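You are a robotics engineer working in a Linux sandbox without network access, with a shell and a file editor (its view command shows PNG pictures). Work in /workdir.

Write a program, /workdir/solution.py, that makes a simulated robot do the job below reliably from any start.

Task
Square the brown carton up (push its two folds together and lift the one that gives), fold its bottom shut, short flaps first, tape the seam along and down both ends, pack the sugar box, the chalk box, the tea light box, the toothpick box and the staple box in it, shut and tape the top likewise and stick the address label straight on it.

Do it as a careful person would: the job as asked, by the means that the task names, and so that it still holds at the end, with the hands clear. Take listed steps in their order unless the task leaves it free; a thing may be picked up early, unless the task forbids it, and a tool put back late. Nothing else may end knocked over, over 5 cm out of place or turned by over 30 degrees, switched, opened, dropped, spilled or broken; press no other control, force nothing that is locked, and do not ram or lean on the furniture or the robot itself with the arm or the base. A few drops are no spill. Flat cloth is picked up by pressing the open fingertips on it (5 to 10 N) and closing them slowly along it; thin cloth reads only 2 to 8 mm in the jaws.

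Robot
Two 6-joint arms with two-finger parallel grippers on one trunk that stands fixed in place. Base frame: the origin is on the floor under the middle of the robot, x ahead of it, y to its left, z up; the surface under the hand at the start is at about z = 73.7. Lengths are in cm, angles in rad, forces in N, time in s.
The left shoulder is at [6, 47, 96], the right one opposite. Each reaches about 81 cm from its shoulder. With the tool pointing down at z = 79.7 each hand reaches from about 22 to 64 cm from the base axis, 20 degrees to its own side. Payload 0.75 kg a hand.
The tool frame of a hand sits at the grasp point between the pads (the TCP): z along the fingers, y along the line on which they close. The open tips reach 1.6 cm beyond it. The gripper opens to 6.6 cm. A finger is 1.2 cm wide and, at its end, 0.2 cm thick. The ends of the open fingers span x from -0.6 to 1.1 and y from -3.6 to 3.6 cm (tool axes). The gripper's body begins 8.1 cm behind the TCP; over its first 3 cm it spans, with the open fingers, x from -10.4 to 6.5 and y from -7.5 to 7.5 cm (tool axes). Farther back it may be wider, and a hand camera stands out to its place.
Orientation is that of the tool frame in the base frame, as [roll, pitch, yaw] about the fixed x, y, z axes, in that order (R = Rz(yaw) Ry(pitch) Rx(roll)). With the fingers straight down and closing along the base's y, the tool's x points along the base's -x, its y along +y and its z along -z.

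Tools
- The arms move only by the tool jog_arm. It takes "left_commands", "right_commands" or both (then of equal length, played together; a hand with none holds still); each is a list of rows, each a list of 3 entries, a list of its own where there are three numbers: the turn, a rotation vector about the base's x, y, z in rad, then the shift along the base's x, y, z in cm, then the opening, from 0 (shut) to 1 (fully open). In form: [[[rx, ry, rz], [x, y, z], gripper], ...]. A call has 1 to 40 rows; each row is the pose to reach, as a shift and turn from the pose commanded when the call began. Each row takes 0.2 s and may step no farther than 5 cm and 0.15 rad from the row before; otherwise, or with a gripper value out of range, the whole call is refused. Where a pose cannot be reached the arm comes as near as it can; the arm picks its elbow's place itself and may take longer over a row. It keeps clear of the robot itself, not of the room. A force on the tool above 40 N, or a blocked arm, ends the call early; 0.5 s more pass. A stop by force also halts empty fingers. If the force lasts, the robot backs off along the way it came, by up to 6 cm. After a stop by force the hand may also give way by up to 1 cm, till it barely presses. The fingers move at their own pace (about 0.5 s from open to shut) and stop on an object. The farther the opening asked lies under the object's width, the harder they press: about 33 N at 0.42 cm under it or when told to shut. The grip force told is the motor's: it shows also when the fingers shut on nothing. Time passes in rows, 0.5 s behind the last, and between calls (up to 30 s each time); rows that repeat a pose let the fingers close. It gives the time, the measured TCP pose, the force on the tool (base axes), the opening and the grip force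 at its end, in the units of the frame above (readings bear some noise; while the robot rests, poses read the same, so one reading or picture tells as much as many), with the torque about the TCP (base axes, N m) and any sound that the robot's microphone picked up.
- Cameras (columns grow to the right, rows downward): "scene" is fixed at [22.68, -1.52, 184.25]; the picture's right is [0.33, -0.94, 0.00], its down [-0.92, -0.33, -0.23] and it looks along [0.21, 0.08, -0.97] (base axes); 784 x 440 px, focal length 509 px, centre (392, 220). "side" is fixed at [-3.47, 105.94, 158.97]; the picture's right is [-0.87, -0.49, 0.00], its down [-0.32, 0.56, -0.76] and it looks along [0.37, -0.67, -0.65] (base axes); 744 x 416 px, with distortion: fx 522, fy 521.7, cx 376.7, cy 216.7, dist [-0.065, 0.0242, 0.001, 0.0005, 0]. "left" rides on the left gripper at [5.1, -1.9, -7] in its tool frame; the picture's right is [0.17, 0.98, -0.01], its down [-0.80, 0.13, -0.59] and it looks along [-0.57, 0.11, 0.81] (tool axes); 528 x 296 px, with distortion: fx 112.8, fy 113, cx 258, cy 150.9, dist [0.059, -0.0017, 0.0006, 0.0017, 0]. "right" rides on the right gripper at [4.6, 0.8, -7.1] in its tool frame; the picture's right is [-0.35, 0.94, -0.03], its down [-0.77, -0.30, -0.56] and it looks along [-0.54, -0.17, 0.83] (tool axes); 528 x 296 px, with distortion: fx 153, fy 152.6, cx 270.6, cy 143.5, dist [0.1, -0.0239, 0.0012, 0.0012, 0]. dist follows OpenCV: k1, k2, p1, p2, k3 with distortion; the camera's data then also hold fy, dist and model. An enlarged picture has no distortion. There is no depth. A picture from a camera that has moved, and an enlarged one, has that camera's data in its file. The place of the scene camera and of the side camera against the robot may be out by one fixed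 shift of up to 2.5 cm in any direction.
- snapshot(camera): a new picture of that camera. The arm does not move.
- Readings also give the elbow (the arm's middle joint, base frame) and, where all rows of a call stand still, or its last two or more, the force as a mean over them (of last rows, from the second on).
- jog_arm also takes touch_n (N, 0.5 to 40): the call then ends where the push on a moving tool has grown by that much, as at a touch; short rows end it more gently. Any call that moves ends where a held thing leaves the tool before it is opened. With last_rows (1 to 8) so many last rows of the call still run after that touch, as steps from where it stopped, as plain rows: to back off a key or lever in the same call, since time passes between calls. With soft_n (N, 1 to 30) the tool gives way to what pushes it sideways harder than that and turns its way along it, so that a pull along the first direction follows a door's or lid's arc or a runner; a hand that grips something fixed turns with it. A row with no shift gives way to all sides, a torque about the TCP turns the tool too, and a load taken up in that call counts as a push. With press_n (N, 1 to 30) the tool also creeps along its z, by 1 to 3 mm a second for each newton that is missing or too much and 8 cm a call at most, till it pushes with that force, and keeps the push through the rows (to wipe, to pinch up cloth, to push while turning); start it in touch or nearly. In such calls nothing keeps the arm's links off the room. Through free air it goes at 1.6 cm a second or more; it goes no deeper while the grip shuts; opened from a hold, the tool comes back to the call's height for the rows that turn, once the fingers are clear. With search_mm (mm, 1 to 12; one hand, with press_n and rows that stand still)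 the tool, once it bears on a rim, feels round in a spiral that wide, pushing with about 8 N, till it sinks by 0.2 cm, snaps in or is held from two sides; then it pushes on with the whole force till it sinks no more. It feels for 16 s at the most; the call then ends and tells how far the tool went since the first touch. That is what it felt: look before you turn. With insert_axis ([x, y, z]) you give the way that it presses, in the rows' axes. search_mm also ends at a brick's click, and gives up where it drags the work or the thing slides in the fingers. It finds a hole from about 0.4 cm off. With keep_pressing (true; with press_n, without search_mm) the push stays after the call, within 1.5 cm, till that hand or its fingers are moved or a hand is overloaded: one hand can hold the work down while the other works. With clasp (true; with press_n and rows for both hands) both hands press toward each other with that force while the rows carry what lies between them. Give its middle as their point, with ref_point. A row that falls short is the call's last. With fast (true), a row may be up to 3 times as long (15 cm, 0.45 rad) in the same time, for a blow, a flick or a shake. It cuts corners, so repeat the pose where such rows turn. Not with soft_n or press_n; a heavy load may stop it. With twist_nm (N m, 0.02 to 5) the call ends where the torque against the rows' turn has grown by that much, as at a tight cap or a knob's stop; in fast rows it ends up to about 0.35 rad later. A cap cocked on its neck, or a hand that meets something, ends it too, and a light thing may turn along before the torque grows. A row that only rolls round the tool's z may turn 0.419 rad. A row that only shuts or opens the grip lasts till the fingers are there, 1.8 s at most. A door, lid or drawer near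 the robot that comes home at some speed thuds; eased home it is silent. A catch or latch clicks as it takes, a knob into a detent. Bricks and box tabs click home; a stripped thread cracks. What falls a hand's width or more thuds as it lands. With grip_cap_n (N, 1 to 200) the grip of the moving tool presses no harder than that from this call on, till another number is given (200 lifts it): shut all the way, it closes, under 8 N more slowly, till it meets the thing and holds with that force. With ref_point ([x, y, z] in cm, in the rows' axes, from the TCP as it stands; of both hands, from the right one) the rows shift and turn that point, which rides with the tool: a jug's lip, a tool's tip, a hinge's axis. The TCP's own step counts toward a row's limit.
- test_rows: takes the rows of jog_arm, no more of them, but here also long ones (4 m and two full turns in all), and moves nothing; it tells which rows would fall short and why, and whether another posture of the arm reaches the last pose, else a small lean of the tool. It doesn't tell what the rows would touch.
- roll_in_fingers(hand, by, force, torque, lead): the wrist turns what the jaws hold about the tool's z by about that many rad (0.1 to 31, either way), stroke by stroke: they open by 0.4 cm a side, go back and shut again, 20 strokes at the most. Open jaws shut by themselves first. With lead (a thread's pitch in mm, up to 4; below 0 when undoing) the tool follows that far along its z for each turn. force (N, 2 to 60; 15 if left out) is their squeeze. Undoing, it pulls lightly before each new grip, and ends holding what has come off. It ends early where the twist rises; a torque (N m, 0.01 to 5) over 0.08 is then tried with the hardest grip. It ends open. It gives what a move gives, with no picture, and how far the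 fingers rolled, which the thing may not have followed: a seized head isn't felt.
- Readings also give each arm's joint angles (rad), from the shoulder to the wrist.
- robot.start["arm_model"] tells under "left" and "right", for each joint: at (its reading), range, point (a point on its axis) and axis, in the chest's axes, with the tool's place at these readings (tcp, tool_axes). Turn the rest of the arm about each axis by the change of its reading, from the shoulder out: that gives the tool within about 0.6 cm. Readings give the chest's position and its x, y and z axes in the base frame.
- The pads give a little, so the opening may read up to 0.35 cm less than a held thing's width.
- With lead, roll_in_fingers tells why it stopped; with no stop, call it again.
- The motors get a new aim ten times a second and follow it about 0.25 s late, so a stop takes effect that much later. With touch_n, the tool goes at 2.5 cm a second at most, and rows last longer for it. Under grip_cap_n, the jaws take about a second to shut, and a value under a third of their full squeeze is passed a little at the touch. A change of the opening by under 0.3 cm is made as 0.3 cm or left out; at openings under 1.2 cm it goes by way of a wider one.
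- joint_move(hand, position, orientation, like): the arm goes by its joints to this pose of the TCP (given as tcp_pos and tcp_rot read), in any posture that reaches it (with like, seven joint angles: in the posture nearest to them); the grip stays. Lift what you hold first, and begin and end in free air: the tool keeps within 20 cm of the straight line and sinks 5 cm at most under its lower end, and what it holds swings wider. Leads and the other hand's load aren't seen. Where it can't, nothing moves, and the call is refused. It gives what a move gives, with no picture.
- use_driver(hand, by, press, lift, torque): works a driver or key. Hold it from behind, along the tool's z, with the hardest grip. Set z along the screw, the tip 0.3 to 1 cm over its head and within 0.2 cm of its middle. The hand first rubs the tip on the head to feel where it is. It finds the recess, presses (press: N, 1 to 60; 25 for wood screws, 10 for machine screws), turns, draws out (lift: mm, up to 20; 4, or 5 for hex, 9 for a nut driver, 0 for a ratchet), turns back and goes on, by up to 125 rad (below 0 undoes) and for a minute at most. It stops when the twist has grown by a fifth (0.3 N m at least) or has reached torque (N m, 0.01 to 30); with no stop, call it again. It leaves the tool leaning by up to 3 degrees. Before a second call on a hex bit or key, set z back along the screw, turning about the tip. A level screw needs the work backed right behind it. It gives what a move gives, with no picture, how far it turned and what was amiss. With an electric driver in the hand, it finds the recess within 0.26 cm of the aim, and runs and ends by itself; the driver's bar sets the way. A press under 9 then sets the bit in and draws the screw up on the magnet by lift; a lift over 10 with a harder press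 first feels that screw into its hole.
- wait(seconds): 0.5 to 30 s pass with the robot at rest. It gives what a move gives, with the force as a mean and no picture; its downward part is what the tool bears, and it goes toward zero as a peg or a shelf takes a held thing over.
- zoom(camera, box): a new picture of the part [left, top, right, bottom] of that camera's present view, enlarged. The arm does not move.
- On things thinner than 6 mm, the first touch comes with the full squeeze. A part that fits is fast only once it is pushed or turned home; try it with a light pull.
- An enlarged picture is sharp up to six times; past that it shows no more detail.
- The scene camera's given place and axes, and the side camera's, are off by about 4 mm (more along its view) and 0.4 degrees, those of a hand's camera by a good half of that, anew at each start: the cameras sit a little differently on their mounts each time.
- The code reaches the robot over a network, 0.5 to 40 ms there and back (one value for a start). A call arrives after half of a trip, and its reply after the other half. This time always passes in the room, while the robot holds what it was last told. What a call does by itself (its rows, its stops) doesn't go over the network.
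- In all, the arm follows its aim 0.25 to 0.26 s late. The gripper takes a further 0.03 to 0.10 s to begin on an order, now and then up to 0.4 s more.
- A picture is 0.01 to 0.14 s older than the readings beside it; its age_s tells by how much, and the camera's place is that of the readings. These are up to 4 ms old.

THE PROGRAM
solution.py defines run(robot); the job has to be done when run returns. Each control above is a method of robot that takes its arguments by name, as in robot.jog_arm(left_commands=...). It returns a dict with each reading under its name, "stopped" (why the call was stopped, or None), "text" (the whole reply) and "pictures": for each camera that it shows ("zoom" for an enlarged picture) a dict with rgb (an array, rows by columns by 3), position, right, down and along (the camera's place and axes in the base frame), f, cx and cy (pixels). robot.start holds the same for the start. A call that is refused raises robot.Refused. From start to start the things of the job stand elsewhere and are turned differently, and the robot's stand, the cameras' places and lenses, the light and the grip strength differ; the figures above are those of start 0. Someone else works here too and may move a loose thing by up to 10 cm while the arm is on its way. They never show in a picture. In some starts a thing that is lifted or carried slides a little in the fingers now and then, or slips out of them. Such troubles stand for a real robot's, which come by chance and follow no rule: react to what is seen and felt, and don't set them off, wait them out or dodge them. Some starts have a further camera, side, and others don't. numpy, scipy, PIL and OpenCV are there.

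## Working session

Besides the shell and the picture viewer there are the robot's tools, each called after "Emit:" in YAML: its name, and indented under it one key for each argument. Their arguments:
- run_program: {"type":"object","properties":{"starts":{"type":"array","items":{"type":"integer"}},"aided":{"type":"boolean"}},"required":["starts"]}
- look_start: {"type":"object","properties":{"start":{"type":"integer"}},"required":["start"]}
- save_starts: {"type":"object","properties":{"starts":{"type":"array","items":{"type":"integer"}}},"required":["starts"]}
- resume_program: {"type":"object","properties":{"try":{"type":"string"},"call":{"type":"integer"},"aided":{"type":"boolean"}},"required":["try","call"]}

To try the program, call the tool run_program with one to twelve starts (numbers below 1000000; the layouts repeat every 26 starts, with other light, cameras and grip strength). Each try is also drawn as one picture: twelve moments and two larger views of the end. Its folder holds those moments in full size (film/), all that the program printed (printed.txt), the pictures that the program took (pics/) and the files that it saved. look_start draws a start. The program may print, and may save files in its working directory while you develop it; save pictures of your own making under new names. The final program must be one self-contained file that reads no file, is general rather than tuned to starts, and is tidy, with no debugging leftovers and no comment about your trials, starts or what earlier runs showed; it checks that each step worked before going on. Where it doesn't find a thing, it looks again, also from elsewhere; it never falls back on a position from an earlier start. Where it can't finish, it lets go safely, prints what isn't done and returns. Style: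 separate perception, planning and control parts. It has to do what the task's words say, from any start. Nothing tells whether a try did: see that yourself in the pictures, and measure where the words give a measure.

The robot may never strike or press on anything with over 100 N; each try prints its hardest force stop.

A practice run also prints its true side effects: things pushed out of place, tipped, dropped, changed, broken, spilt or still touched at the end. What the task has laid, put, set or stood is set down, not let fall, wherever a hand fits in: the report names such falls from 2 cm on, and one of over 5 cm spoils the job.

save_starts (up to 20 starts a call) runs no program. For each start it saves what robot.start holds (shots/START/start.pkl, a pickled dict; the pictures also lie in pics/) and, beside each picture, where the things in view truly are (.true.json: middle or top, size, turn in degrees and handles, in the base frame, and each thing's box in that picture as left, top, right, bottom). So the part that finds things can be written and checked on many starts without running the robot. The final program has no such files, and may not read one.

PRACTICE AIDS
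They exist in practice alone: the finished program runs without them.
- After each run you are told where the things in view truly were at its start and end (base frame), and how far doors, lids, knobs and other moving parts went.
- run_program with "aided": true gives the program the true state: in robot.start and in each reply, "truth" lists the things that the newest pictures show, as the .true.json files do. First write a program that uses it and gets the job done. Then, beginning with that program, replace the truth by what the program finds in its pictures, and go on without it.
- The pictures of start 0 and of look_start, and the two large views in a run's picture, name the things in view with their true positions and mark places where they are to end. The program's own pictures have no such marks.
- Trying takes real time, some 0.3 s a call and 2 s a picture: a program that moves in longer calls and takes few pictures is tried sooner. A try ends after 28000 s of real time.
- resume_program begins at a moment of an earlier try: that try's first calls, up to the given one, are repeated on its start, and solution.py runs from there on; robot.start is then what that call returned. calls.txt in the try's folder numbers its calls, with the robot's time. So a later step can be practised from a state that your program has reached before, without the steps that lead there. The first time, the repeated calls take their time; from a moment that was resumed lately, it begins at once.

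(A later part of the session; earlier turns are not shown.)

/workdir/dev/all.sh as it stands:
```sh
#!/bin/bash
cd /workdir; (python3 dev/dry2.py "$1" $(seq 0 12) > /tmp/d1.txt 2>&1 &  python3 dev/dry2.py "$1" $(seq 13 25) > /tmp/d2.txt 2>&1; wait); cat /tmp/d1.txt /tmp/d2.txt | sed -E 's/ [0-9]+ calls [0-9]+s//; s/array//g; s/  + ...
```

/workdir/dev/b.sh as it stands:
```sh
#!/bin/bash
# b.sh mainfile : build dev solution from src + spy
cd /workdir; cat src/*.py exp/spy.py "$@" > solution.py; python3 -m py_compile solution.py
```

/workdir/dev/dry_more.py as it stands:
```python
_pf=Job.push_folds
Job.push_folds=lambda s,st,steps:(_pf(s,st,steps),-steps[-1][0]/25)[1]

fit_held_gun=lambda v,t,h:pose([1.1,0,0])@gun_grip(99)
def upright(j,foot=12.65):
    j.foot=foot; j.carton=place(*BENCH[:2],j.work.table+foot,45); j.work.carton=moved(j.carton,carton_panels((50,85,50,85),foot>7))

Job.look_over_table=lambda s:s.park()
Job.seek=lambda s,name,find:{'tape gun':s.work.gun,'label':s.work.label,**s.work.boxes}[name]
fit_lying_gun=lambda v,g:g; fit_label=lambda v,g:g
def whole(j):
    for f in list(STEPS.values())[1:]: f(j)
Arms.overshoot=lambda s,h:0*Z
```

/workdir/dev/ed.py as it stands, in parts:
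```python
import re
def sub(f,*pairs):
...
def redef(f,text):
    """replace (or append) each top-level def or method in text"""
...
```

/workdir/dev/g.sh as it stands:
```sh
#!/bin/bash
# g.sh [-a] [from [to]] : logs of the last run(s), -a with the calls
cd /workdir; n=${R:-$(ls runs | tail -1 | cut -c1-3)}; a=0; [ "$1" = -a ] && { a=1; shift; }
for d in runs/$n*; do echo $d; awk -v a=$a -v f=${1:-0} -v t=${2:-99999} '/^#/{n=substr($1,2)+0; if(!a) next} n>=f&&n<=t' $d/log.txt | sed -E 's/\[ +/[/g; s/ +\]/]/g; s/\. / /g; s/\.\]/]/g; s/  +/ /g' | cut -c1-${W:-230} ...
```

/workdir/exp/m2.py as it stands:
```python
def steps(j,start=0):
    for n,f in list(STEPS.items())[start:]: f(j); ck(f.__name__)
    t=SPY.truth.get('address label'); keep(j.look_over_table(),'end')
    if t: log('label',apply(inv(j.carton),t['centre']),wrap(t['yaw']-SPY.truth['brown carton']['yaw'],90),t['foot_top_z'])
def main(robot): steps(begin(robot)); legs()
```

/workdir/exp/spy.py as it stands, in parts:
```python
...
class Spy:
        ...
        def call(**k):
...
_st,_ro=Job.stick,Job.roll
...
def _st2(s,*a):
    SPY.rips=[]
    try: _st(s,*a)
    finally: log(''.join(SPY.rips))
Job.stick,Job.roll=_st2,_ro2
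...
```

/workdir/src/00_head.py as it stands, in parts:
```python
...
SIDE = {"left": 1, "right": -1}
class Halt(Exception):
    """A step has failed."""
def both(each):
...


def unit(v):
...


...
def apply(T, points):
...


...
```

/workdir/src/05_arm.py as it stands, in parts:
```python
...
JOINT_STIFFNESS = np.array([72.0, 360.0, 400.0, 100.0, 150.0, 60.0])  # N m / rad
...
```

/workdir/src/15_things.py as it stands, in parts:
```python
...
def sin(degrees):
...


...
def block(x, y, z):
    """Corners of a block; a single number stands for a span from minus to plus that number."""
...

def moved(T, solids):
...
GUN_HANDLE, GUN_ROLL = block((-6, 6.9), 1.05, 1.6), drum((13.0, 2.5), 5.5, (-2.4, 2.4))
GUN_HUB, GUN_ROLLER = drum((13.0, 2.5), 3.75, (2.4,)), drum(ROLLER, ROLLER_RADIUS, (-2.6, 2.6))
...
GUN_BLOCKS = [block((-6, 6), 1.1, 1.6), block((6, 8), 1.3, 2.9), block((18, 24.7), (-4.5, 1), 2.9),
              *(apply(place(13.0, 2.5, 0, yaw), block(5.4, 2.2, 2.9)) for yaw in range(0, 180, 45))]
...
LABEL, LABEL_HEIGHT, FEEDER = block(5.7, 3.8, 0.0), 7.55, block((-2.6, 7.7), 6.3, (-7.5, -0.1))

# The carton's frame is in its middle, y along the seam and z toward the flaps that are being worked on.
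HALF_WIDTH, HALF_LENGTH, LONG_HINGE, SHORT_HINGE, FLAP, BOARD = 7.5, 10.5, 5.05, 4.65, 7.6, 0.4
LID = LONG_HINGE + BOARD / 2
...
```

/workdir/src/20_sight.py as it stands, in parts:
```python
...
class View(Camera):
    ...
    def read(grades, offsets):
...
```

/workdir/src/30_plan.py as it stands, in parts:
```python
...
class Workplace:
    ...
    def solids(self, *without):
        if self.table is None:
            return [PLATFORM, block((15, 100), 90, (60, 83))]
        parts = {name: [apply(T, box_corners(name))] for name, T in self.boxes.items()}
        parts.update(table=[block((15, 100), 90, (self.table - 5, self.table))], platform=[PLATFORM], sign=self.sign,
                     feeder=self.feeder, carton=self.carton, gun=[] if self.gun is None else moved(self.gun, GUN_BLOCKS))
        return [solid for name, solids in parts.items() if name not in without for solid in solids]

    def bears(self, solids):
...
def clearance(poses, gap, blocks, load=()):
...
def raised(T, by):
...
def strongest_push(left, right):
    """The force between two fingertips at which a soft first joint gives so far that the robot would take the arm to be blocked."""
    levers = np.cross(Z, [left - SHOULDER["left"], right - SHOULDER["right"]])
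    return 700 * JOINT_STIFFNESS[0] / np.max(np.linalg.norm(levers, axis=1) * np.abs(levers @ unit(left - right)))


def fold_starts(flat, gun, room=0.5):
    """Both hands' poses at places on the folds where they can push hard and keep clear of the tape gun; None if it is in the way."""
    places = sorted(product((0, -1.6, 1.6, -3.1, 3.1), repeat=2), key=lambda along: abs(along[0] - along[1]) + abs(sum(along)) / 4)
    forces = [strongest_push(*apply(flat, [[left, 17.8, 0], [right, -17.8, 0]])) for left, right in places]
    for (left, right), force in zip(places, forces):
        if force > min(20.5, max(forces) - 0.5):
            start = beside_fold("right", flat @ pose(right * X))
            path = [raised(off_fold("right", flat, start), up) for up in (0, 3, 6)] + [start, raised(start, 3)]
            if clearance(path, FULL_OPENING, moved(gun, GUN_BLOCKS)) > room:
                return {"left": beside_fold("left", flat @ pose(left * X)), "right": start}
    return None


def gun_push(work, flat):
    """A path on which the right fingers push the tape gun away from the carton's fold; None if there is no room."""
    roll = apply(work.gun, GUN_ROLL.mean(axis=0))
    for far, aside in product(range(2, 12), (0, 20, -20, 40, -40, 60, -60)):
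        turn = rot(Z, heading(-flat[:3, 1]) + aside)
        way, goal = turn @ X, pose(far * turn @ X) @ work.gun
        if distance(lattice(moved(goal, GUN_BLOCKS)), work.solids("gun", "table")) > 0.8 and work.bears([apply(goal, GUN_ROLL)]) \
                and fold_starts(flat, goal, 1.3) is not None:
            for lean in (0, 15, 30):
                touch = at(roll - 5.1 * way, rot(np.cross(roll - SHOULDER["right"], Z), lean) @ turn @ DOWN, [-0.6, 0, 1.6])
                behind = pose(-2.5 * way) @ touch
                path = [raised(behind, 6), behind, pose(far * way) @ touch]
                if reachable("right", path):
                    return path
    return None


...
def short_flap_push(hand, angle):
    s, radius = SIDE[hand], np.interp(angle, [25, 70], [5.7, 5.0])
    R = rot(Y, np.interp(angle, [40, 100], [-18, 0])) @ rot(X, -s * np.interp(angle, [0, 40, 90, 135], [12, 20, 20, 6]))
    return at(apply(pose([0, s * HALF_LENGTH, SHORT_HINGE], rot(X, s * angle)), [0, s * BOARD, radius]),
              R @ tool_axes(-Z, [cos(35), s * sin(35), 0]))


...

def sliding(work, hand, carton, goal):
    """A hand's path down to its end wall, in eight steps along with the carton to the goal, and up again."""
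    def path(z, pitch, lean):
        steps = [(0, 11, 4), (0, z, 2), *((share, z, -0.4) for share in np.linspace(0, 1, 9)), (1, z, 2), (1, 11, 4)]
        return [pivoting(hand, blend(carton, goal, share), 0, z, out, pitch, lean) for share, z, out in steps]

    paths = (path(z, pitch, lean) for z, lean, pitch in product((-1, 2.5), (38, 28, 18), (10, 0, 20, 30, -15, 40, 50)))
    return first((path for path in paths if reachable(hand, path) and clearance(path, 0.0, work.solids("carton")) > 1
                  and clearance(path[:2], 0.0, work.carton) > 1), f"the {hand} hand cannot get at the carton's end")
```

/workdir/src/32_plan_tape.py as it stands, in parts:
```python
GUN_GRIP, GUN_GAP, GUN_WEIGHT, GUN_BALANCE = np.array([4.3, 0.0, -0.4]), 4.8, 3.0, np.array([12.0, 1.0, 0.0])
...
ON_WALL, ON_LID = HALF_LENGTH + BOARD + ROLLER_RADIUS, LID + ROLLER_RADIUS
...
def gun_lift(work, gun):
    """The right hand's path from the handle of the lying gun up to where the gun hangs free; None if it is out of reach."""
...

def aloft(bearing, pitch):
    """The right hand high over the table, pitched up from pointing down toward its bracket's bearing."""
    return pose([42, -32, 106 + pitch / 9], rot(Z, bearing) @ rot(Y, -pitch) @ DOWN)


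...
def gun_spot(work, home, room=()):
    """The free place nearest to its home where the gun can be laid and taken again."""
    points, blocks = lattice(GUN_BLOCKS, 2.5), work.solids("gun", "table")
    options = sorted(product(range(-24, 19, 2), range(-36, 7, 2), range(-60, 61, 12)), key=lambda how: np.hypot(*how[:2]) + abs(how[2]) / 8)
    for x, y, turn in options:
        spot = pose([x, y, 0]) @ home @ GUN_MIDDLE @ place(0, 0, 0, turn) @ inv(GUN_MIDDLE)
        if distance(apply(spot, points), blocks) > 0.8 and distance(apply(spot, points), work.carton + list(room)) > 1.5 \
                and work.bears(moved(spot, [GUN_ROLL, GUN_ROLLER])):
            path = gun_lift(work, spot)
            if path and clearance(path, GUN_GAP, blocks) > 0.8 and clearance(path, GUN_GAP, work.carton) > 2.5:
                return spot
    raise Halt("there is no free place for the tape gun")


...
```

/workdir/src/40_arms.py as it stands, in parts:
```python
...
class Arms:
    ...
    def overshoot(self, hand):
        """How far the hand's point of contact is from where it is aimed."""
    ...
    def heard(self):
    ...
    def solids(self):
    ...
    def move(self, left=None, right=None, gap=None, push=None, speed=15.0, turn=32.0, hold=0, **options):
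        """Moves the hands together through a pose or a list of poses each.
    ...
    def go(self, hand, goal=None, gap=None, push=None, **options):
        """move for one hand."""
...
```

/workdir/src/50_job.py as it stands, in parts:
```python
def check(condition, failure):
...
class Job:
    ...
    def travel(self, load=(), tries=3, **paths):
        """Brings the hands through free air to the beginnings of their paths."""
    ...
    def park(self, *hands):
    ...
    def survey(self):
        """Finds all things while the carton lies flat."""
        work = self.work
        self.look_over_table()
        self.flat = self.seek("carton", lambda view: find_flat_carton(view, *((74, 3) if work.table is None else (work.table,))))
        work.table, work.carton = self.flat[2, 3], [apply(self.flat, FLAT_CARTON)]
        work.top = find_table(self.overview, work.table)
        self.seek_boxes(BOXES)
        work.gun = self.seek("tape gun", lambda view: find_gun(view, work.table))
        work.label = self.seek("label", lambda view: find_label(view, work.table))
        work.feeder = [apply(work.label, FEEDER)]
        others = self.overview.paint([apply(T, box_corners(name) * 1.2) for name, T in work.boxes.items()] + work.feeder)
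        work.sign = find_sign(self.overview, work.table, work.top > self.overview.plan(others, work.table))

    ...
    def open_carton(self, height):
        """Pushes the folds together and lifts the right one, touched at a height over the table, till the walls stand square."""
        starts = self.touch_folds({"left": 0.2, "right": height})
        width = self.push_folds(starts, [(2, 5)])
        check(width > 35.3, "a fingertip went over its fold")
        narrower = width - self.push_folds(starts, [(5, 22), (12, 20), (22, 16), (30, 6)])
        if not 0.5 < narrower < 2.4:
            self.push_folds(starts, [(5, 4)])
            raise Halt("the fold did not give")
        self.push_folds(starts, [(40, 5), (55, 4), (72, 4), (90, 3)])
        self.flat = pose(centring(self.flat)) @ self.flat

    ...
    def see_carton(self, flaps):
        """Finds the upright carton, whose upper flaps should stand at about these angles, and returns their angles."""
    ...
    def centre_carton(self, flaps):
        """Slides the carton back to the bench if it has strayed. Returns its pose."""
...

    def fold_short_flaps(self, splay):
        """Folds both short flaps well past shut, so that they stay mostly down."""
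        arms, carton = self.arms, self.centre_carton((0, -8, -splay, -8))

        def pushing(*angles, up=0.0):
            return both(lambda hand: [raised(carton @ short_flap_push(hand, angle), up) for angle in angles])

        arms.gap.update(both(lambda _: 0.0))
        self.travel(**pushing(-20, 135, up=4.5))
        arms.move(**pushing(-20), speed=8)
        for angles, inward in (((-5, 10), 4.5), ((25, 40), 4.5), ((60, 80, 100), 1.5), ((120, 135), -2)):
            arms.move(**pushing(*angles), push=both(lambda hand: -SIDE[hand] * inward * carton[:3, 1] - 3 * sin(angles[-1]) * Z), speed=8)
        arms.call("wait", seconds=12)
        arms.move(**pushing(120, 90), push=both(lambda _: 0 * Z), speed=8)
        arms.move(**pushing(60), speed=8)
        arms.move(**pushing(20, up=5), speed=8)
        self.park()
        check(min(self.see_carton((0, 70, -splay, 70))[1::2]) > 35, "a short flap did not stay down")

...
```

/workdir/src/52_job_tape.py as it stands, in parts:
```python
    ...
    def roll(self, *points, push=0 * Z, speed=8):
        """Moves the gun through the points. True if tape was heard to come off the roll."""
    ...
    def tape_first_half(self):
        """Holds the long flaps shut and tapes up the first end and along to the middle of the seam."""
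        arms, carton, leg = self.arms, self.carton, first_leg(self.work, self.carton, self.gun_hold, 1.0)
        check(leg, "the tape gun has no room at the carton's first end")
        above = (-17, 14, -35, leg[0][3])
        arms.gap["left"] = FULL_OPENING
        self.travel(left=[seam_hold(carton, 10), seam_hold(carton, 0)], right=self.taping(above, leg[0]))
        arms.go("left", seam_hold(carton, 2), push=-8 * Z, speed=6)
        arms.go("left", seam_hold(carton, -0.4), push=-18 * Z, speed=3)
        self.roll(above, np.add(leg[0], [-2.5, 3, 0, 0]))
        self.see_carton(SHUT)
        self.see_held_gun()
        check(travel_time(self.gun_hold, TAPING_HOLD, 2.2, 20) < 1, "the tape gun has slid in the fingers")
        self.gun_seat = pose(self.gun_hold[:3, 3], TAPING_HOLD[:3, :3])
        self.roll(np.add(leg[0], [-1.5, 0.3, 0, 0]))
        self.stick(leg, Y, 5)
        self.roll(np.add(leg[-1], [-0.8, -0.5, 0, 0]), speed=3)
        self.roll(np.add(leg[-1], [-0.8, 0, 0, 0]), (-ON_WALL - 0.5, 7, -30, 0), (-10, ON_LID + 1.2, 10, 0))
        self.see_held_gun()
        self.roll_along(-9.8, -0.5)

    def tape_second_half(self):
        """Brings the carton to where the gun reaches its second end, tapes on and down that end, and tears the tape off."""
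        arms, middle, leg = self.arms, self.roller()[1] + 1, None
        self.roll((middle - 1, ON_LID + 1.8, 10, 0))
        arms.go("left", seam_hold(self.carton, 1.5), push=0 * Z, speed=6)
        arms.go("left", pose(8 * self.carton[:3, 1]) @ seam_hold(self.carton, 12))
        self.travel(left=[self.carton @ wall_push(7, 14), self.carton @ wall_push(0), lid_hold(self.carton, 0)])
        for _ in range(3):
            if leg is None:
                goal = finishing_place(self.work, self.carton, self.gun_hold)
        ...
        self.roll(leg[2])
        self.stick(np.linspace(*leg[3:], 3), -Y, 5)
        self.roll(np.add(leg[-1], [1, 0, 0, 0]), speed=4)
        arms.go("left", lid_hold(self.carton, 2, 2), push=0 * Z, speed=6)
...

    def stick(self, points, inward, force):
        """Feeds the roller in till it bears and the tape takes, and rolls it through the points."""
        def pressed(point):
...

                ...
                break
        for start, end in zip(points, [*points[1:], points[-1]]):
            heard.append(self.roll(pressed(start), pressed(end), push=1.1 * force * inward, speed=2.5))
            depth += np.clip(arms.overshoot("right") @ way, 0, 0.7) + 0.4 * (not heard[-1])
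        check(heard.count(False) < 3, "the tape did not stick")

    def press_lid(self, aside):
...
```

View /workdir/view/a.png

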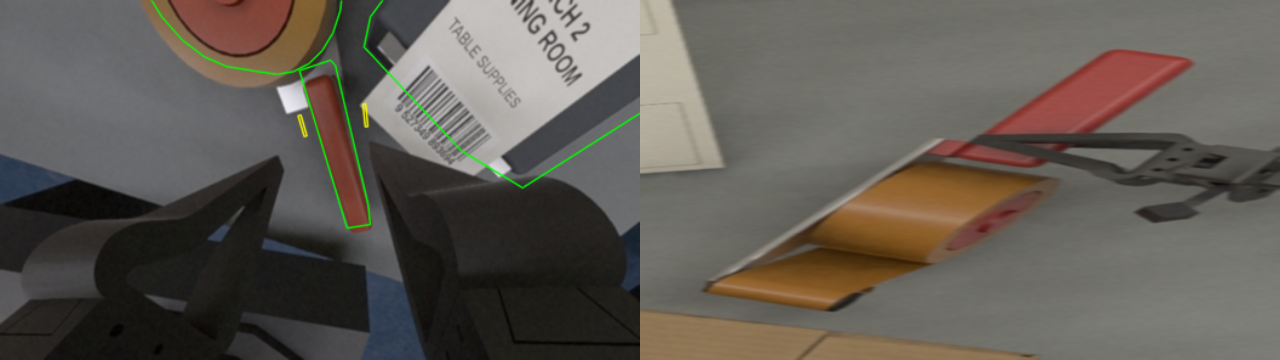

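```bash
cd /workdir && cat src/33_plan_label.py src/31_plan_pack.py; sed -n '/^def fit_carton/,/^def [a-z_]*(/p' src/20_sight.py; sed -n '/^def fit_outline/,/^def [a-z_]*(/p;' src/20_sight.py; grep -n "^def \|^class \|    def " src/20_sight.py | cut -c1-130
```

```text
LABEL_BENCH, LABEL_PLACE = (41.0, 6.0, 53.0), place(-3.1, 0, LID, 90)
DROOP = pose([-0.2, 0, -1.4], rot(X, 11) @ rot(Y, 19))  # how the label hangs from its corner


def label_grip(bearing, bracket, pitch=0):
    """The right hand, in the label's frame, holding the left corner of its free end."""
    return at([np.interp(bearing, [-90, -60], [-4.8, -4.3]), 2.0, 0], rot(Z, bearing) @ tool_axes([cos(pitch), 0, -sin(pitch)], bracket * Y))


def peeling(label, grip):
    """The right hand's path to the label and off the feeder with it."""
    return [raised(backed(label @ grip, 4), 9), backed(label @ grip, 4), label @ grip, label @ pose([-1, 0, 4]) @ grip, raised(label @ grip, 16)]


def label_grips(work, carton):
    """The grip that takes the label, and the same grip with the hand level, which lays it on the carton."""
    blocks, body = work.solids("gun", "carton", "feeder"), [apply(carton, block(8, 11, LID))]
    for pitch, bearing, bracket in product((10, 15, 20), (-60, -75, -90, -45), (1, -1)):
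        grip, level = label_grip(bearing, bracket, pitch), label_grip(bearing, bracket)
        taking, laying = peeling(work.label, grip), [raised(backed(carton @ LABEL_PLACE @ level, back), 1.4) for back in (0, 4)]
        if reachable("right", taking) and reachable("right", laying) \
                and min(clearance(taking, 0.0, blocks + body), clearance(laying, 0.0, blocks + work.feeder)) > 1:
            return grip, level
    raise Halt("the label is out of reach")


def label_room(work, carton, goal):
    """Where the carton and the right hand will pass till the label is on."""
    poses = sliding(work, "right", carton, goal)[1:-1:3] + peeling(work.label, label_grips(work, goal)[0])[1:3]
    return [apply(blend(carton, goal, share), block(9, 12, LID)) for share in (0.3, 0.6, 1)] + [part for T in poses for part in moved(T, hand_solids(3))]


def dabbing(x, up):
    """The left hand over a place along the laid label."""
    return at([x, 0, up], tool_axes([-sin(25), 0, -cos(25)], -X), [-0.6, 0, 1.6])


# Where each box is set in the carton (x, y, height of its underside), and how far off its middle it is held.
# The first two are then pushed to the ends and the others are stacked between them, clear of the short flaps' sweep.
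PACKING = {"toothpick box": (-0.7, 2.0, -4.3, 0), "tea light box": (-0.7, -2.0, -4.3, 0), "sugar box": (-0.7, 0, -4.4, 0),
           "chalk box": (-0.4, 0, -0.8, 0), "staple box": (1.6, 0, 1.4, 1.5)}
BOX_WEIGHT, SPLAY = 1.5, 58


def splaying(angle, up=0.0):
    """The shut right hand on the inside of the near long flap."""
    return at(apply(pose([-HALF_WIDTH, -1.5, LONG_HINGE + up], rot(Y, angle)), 5.6 * Z), tool_axes(-Z, -Y))


def steadying(up=0.0):
    """The left hand holding the far long flap from above."""
    return pose([HALF_WIDTH, 2, LONG_HINGE + up], rot(Y, 4)) @ at([BOARD / 2, 0, 5.0], tool_axes([0, -cos(70), -sin(70)], -Y))


def packed(name):
    """A box's pose in the carton as it is let go."""
    x, y, underside, _ = PACKING[name]
    return place(x, y, underside + BOXES[name][0][2] / 2, 180)


def way_in(tool):
    """The left hand's path from over the open flaps down to a pose in the carton."""
    x, R = tool[0, 3], tool[:3, :3]
    return [pose([x - 0.7, 1.5, 18.5], rot(X, -14) @ R), pose([x - 0.7, 0, 7.5], R), raised(tool, 2), tool]


def shoving(side):
    """The left hand's path down beside a box in the carton's middle and, with the fingers opened there, toward that end."""
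    return [at([-0.7, side * y, z], tool_axes(-Z, -X)) for y, z in ((1.8, 0.8), (-1.9, 0.8), (-1.9, -2.9), (0, -2.9), (1.5, -2.9), (0, -2))]
def fit_carton(view, guess, shape, spread=()):
    """The pose of the opened carton near a guess, and the further numbers that its shape takes. None if it isn't there."""
    rest, grades = [0] * len(spread), (2 * view.colour["brown"] - view.colour["amber"] - 1) * view.open
    solids = shape(*rest)
    x, y, yaw = climb(lambda x, y, yaw: view.total(grades, moved(guess @ place(x, y, 0, yaw), solids)), [0, 0, 0], [3, 3, 8], 1)
    guess = guess @ place(x, y, 0, yaw)
    sighting = card_sighting(view, lambda x, y, yaw, *more: moved(guess @ place(x, y, 0, yaw), shape(*more)))
    (x, y, yaw, *more), agreed = align([sighting], [2, 2, 6, *spread])
    found = guess @ place(x, y, 0, yaw)
    filled = view.total((view.colour["brown"] - 4 * view.colour["table"] * (1 - view.colour["brown"])) * view.open, moved(found, shape(*more))) > 0
    return (found, more) if agreed > 25 and filled else None


def fit_arm(hand, looks, flat):
6:def ramp(values, low, high):
10:class Camera:
11:    def __init__(self, picture, correction):
16:    def project(self, points):
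20:    def on_level(self, pixels, z):
26:class View(Camera):
29:    def __init__(self, picture, correction=pose(), grey=None):
37:        def tint(low, high, least, strength=depth):
48:    def table_grey(self):
65:    def paint(self, solids):
72:    def hide(self, solids, margin=0.7):
77:    def share(self, grades, solids):
80:    def total(self, grades, solids):
84:    def plan(self, grades, z):
94:def outline_mask(solids, origin=PLAN[0, 0], shape=PLAN.shape[:2]):
102:def stencil(solids, yaw):
109:def coverage(plan, solids, yaw):
115:def search(parts, yaws):
125:def climb(score, start, steps, rounds=2):
135:def trace(view, own, other, solids, reach):
153:    def read(grades, offsets):
165:def align(sightings, spread, reaches=(2.0, 1.0, 0.5)):
175:        def misses(trial):
178:        def costs(trial):
186:def rim(x, y, width):
191:def find_box(view, name, table, top):
200:def fit_box(view, name, guess):
204:    def T(x, y, yaw):
211:def find_flat_carton(view, table, depth=0.001):
217:def card_sighting(view, model):
221:def fit_flat_carton(view, guess, depth):
225:    def T(x, y, yaw, farther):
232:def fit_carton(view, guess, shape, spread=()):
245:def fit_arm(hand, looks, flat):
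247:    def errors(*p):
250:    def model(q):
251:        def solids(*p):
261:def find_gun(view, table):
267:def gun_match(view):
274:def fit_lying_gun(view, guess):
277:    def T(x, y, yaw):
284:def fit_held_gun(view, tool, hold):
290:    def held(swing, twist, along, deeper):
293:    def match(*slip):
304:def find_label(view, table):
311:def fit_label(view, guess):
318:def largest_patch(mask):
323:def find_table(view, table):
328:def find_sign(view, table, top):
340:class Sight:
343:    def __init__(self, robot, arms):
348:    def from_hand(self, hand):
351:    def look(self, points, margin=5.0, detail=0.12):
```

```bash
cd /workdir && grep -c "LABEL_END\|backing" src/*.py | grep -v ':0'; cat > /tmp/e.py <<'E'
exec(open('/workdir/dev/ed.py').read())
sub('15_things',("\n# The carton's frame is in its middle, y along","LABEL_END = block((-5.7, -2.6), 3.8, (-0.4, 0.1))\n\n# The carton's frame is in its middle, y along"))
sub('30_plan',('''feeder=self.feeder, carton=self.carton, gun=[] if self.gun is None else moved(self.gun, GUN_BLOCKS))''',
 '''feeder=self.feeder, carton=self.carton, gun=[] if self.gun is None else moved(self.gun, GUN_BLOCKS))'''),
 ('''    return 700 * JOINT_STIFFNESS[0] / np.max(np.linalg.norm(levers, axis=1) * np.abs(levers @ unit(left - right)))''',
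  '''    give = np.minimum(0.118, 6.9 / np.linalg.norm(levers, axis=1))
    return np.min(100 * JOINT_STIFFNESS[0] * give / np.abs(levers @ unit(left - right)))'''),
 ("min(20.5, max(forces) - 0.5)","min(18, max(forces) - 0.5)"),
 ("and fold_starts(flat, goal, 1.3) is not None:","and fold_starts(flat, goal, 1.3) and free_to_lift(work, goal):"),
 ('''def sliding(work, hand, carton, goal):''','''def sliding(work, hand, carton, goal, heights=(-1, 2.5)):'''),
 ("product((-1, 2.5), (38, 28, 18)","product(heights, (38, 28, 18)"),
 ("s, radius = SIDE[hand], np.interp(angle, [25, 70], [5.7, 5.0])","s, radius = SIDE[hand], np.interp(angle, [25, 70], [5.4, 5.0])"))
sub('32_plan_tape',('''def aloft(''','''def free_to_lift(work, gun):
    """Whether the right hand has the room to take a gun that lies so."""
    path = gun_lift(work, gun)
    return bool(path) and clearance(path, GUN_GAP, work.solids("gun", "table")) > 0.8


def aloft('''),
 ('''                and work.bears(moved(spot, [GUN_ROLL, GUN_ROLLER])):
            path = gun_lift(work, spot)
            if path and clearance(path, GUN_GAP, blocks) > 0.8 and clearance(path, GUN_GAP, work.carton) > 2.5:
                return spot
''','''                and work.bears(moved(spot, [GUN_ROLL, GUN_ROLLER])) and free_to_lift(work, spot) \\
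                and clearance(gun_lift(work, spot), GUN_GAP, work.carton) > 2.5:
            return spot
'''))
sub('50_job',("work.feeder = [apply(work.label, FEEDER)]","work.feeder = moved(work.label, [FEEDER, LABEL_END])"),
 ("[(5, 22), (12, 20), (22, 16), (30, 6)]","[(5, 20), (12, 18), (22, 14), (30, 6)]"))
redef('50_job','''    def fold_short_flaps(self, splay):
        self.centre_carton((0, -8, -splay, -8))
        self.arms.gap.update(both(lambda _: 0.0))
        for hand, other, flaps in (("right", "left", (0, -8, -splay, 70)), ("left", "right", (0, 70, -splay, 70))):
            self.fold_short_flap(hand, other)
            self.park()
            check(self.see_carton(flaps)[2 - SIDE[hand]] > 35, "a short flap did not stay down")
''')
sub('50_job',('''    def fold_short_flaps(''','''    def fold_short_flap(self, hand, other):
        """Folds a hand's short flap well past shut, so that it stays mostly down, while the other hand backs the far end wall."""
        arms, carton = self.arms, self.carton
        backing, inward = sliding(self.work, other, carton, carton, (3.2, 2))[:3], -SIDE[hand] * carton[:3, 1]

        def pushing(*angles, up=0.0):
            return [raised(carton @ short_flap_push(hand, angle), up) for angle in angles]

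        self.travel(**{hand: pushing(-20, 135, up=4.5), other: backing})
        arms.move(**{hand: pushing(-20, -20), other: backing[1:]}, speed=8)
        for angles, force in (((-5, 10), 5), ((25, 40), 5), ((60, 80, 100), 1)):
            arms.move(**{hand: pushing(*angles)}, push={hand: force * inward - 3 * sin(angles[-1]) * Z, other: -force * inward}, speed=8)
        arms.move(**{hand: pushing(120, 135)}, push={hand: -1.5 * inward - 3 * Z, other: 0 * Z}, speed=8)
        check(arms.overshoot(hand)[2] < 1.2, "a short flap did not go down")
        arms.call("wait", seconds=12)
        arms.go(hand, pushing(120, 90, 60), push=0 * Z, speed=8)
        arms.move(**{hand: pushing(40, up=2) + pushing(20, up=5), other: backing[1::-1]}, speed=8)

    def fold_short_flaps('''))
sub('52_job_tape',('''    def stick(self, points, inward, force):
        """Feeds the roller in till it bears and the tape takes, and rolls it through the points."""''',
'''    def stick(self, points, inward, force, spare=0):
        """Feeds the roller in till it bears and the tape takes, and rolls it through the points.

        So many last points are spare, for when no tape has run till then. Returns the point where the roller ends.
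        """'''),
('''        for start, end in zip(points, [*points[1:], points[-1]]):
            heard.append(self.roll(pressed(start), pressed(end), push=1.1 * force * inward, speed=2.5))
            depth += np.clip(arms.overshoot("right") @ way, 0, 0.7) + 0.4 * (not heard[-1])
        check(heard.count(False) < 3, "the tape did not stick")
''','''        needed = len(points) - spare - 2
        for start, end in zip(points, points[1:]):
            heard.append(self.roll(pressed(start), pressed(end), push=1.1 * force * inward, speed=2.5))
            depth += np.clip(arms.overshoot("right") @ way, 0, 0.7) + 0.3 * (not heard[-1])
            if len(heard) > needed and sum(heard) >= needed:
                return end
        raise Halt("the tape did not stick")
'''),
('''        self.stick(leg, Y, 5)
        self.roll(np.add(leg[-1], [-0.8, -0.5, 0, 0]), speed=3)
        self.roll(np.add(leg[-1], [-0.8, 0, 0, 0]), (-ON_WALL - 0.5, 7, -30, 0), (-10, ON_LID + 1.2, 10, 0))
''','''        top = self.stick(leg + [np.add(leg[-1], [0, up, -2.5 * up, 0]) for up in (1, 2, 3)], Y, 5, 3)
        self.roll(np.add(top, [-0.8, -0.5, 0, 0]), speed=3)
        self.roll(np.add(top, [-0.8, 0, 0, 0]), (-ON_WALL - 0.5, 7, -30, 0), (-10, ON_LID + 1.2, 10, 0))
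'''),
('''        self.stick(np.linspace(*leg[3:], 3), -Y, 5)
''','''        self.stick([*np.linspace(*leg[3:], 3), np.add(leg[-1], [0, -0.6, 0, 0])], -Y, 5, 1)
'''))
s=open('/workdir/exp/spy.py').read().replace("    try: _st(s,*a)\n","    try: return _st(s,*a)\n"); open('/workdir/exp/spy.py','w').write(s)
E
python3 /tmp/e.py; dev/b.sh exp/m2.py; dev/all.sh 'whole(j)'
```

```text
Trying again: the tape did not stick.;FAIL [('whole', 12), ('tape_bottom', 787), ('persist', 67), ('tape_seam', 650), ('take_gun', 464), ('lift_gun', 453)] ValueError: matmul: Input operand 0 does not have enough dimensions (has 0, gufunc;0;Trying again: the tape did not stick.;FAIL [('whole', 12), ('tape_bottom', 787), ('persist', 67), ('tape_seam', 650), ('take_gun', 464), ('lift_gun', 453)] ValueError: matmul: Input operand 0 does not have enough dimensions (has 0, gufunc;1;Trying again: the tape did not stick.;FAIL [('whole', 12), ('tape_bottom', 787), ('persist', 67), ('tape_seam', 650), ('take_gun', 464), ('lift_gun', 453)] ValueError: matmul: Input operand 0 does not have enough dimensions (has 0, gufunc;2;Trying again: the tape did not stick.;FAIL [('whole', 12), ('tape_bottom', 787), ('persist', 67), ('tape_seam', 650), ('take_gun', 464), ('lift_gun', 453)] ValueError: matmul: Input operand 0 does not have enough dimensions (has 0, gufunc;3 overbend/l/jump#45=(([-1.39, 0.25, -0.01]), ([-0.89, 0.27, -0.52])) upend/r/jump#53=(([-1.87, 0.21, 2.06]), ([-1.28, 0.21, 1.48]));Trying again: the tape did not stick.;FAIL [('whole', 12), ('tape_bottom', 787), ('persist', 67), ('tape_seam', 650), ('take_gun', 464), ('lift_gun', 453)] ValueError: matmul: Input operand 0 does not have enough dimensions (has 0, gufunc;4;Trying again: the tape did not stick.;FAIL [('whole', 12), ('tape_bottom', 787),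 ('persist', 67), ('tape_seam', 650), ('take_gun', 464), ('lift_gun', 453)] ValueError: matmul: Input operand 0 does not have enough dimensions (has 0, gufunc;5;Trying again: the tape did not stick.;FAIL [('whole', 12), ('tape_bottom', 787), ('persist', 67), ('tape_seam', 650), ('take_gun', 464), ('lift_gun', 453)] ValueError: matmul: Input operand 0 does not have enough dimensions
```

```bash
cd /workdir && echo "Arms.heard=lambda s:'rip'" >> dev/dry_more.py; dev/all.sh 'whole(j)' | cut -c1-900
```

```text
0;1;2;3 overbend/l/jump#45=(([-1.39, 0.25, -0.01]), ([-0.89, 0.27, -0.52])) upend/r/jump#53=(([-1.87, 0.21, 2.06]), ([-1.28, 0.21, 1.48]));4;5;6;7;8;9;10;11;12;13;14;15;16;17;18;19;20;21;22;23;24;25;
```

```bash
cd /workdir && ls && wc -l src/*.py && cat dev/b.sh dev/s.sh && cat exp/m2.py
```

```text
__pycache__
dev
exp
pics
runs
shots
solution.py
src
start0
view
   144 src/00_head.py
    32 src/05_arm.py
    91 src/15_things.py
   369 src/20_sight.py
   362 src/30_plan.py
    34 src/31_plan_pack.py
   129 src/32_plan_tape.py
    37 src/33_plan_label.py
   179 src/40_arms.py
   421 src/50_job.py
   233 src/52_job_tape.py
    61 src/54_job_pack.py
    46 src/56_job_label.py
    77 src/58_job_run.py
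  2215 total
#!/bin/bash
# b.sh mainfile : build dev solution from src + spy
cd /workdir; cat src/*.py exp/spy.py "$@" > solution.py; python3 -m py_compile solution.py
#!/bin/bash
# s.sh : compact log
W=${W:-175} /workdir/dev/g.sh "$@" | sed 's/heard: //' | tr '\n' ';' | sed -E 's/\|( (bb|fb|lb|rb)(90|89|91)| lw8[5-9]| lw9[0-4])*/|/g; s/; ![0-9]+ rip//g; s/; ![0-9]+ snap/S/g; s/CK //g; s/<run_path>.//g; s/[(]\x27([a-z_<>]+)\x27, [0-9]+[)],?/\1/g; s/ t=[0-9]+//g; s/the force on the tool passed its limit at//g; s/ [(]the read[^;]*//g; s/Trying again: stopped[^;]*/again/g; s/Trying again/again/g; s/out of reach, approached as far as the arm can: row [0-9]+//g; s/MOVED#[0-9]+ brown carton [[][^]]*[]] [[][^]]*8[5-7][.0-9]*[]];//g; s/;runs/\nruns/g'; echo
def steps(j,start=0):
    for n,f in list(STEPS.items())[start:]: f(j); ck(f.__name__)
    t=SPY.truth.get('address label'); keep(j.look_over_table(),'end')
    if t: log('label',apply(inv(j.carton),t['centre']),wrap(t['yaw']-SPY.truth['brown carton']['yaw'],90),t['foot_top_z'])
def main(robot): steps(begin(robot)); legs()
```

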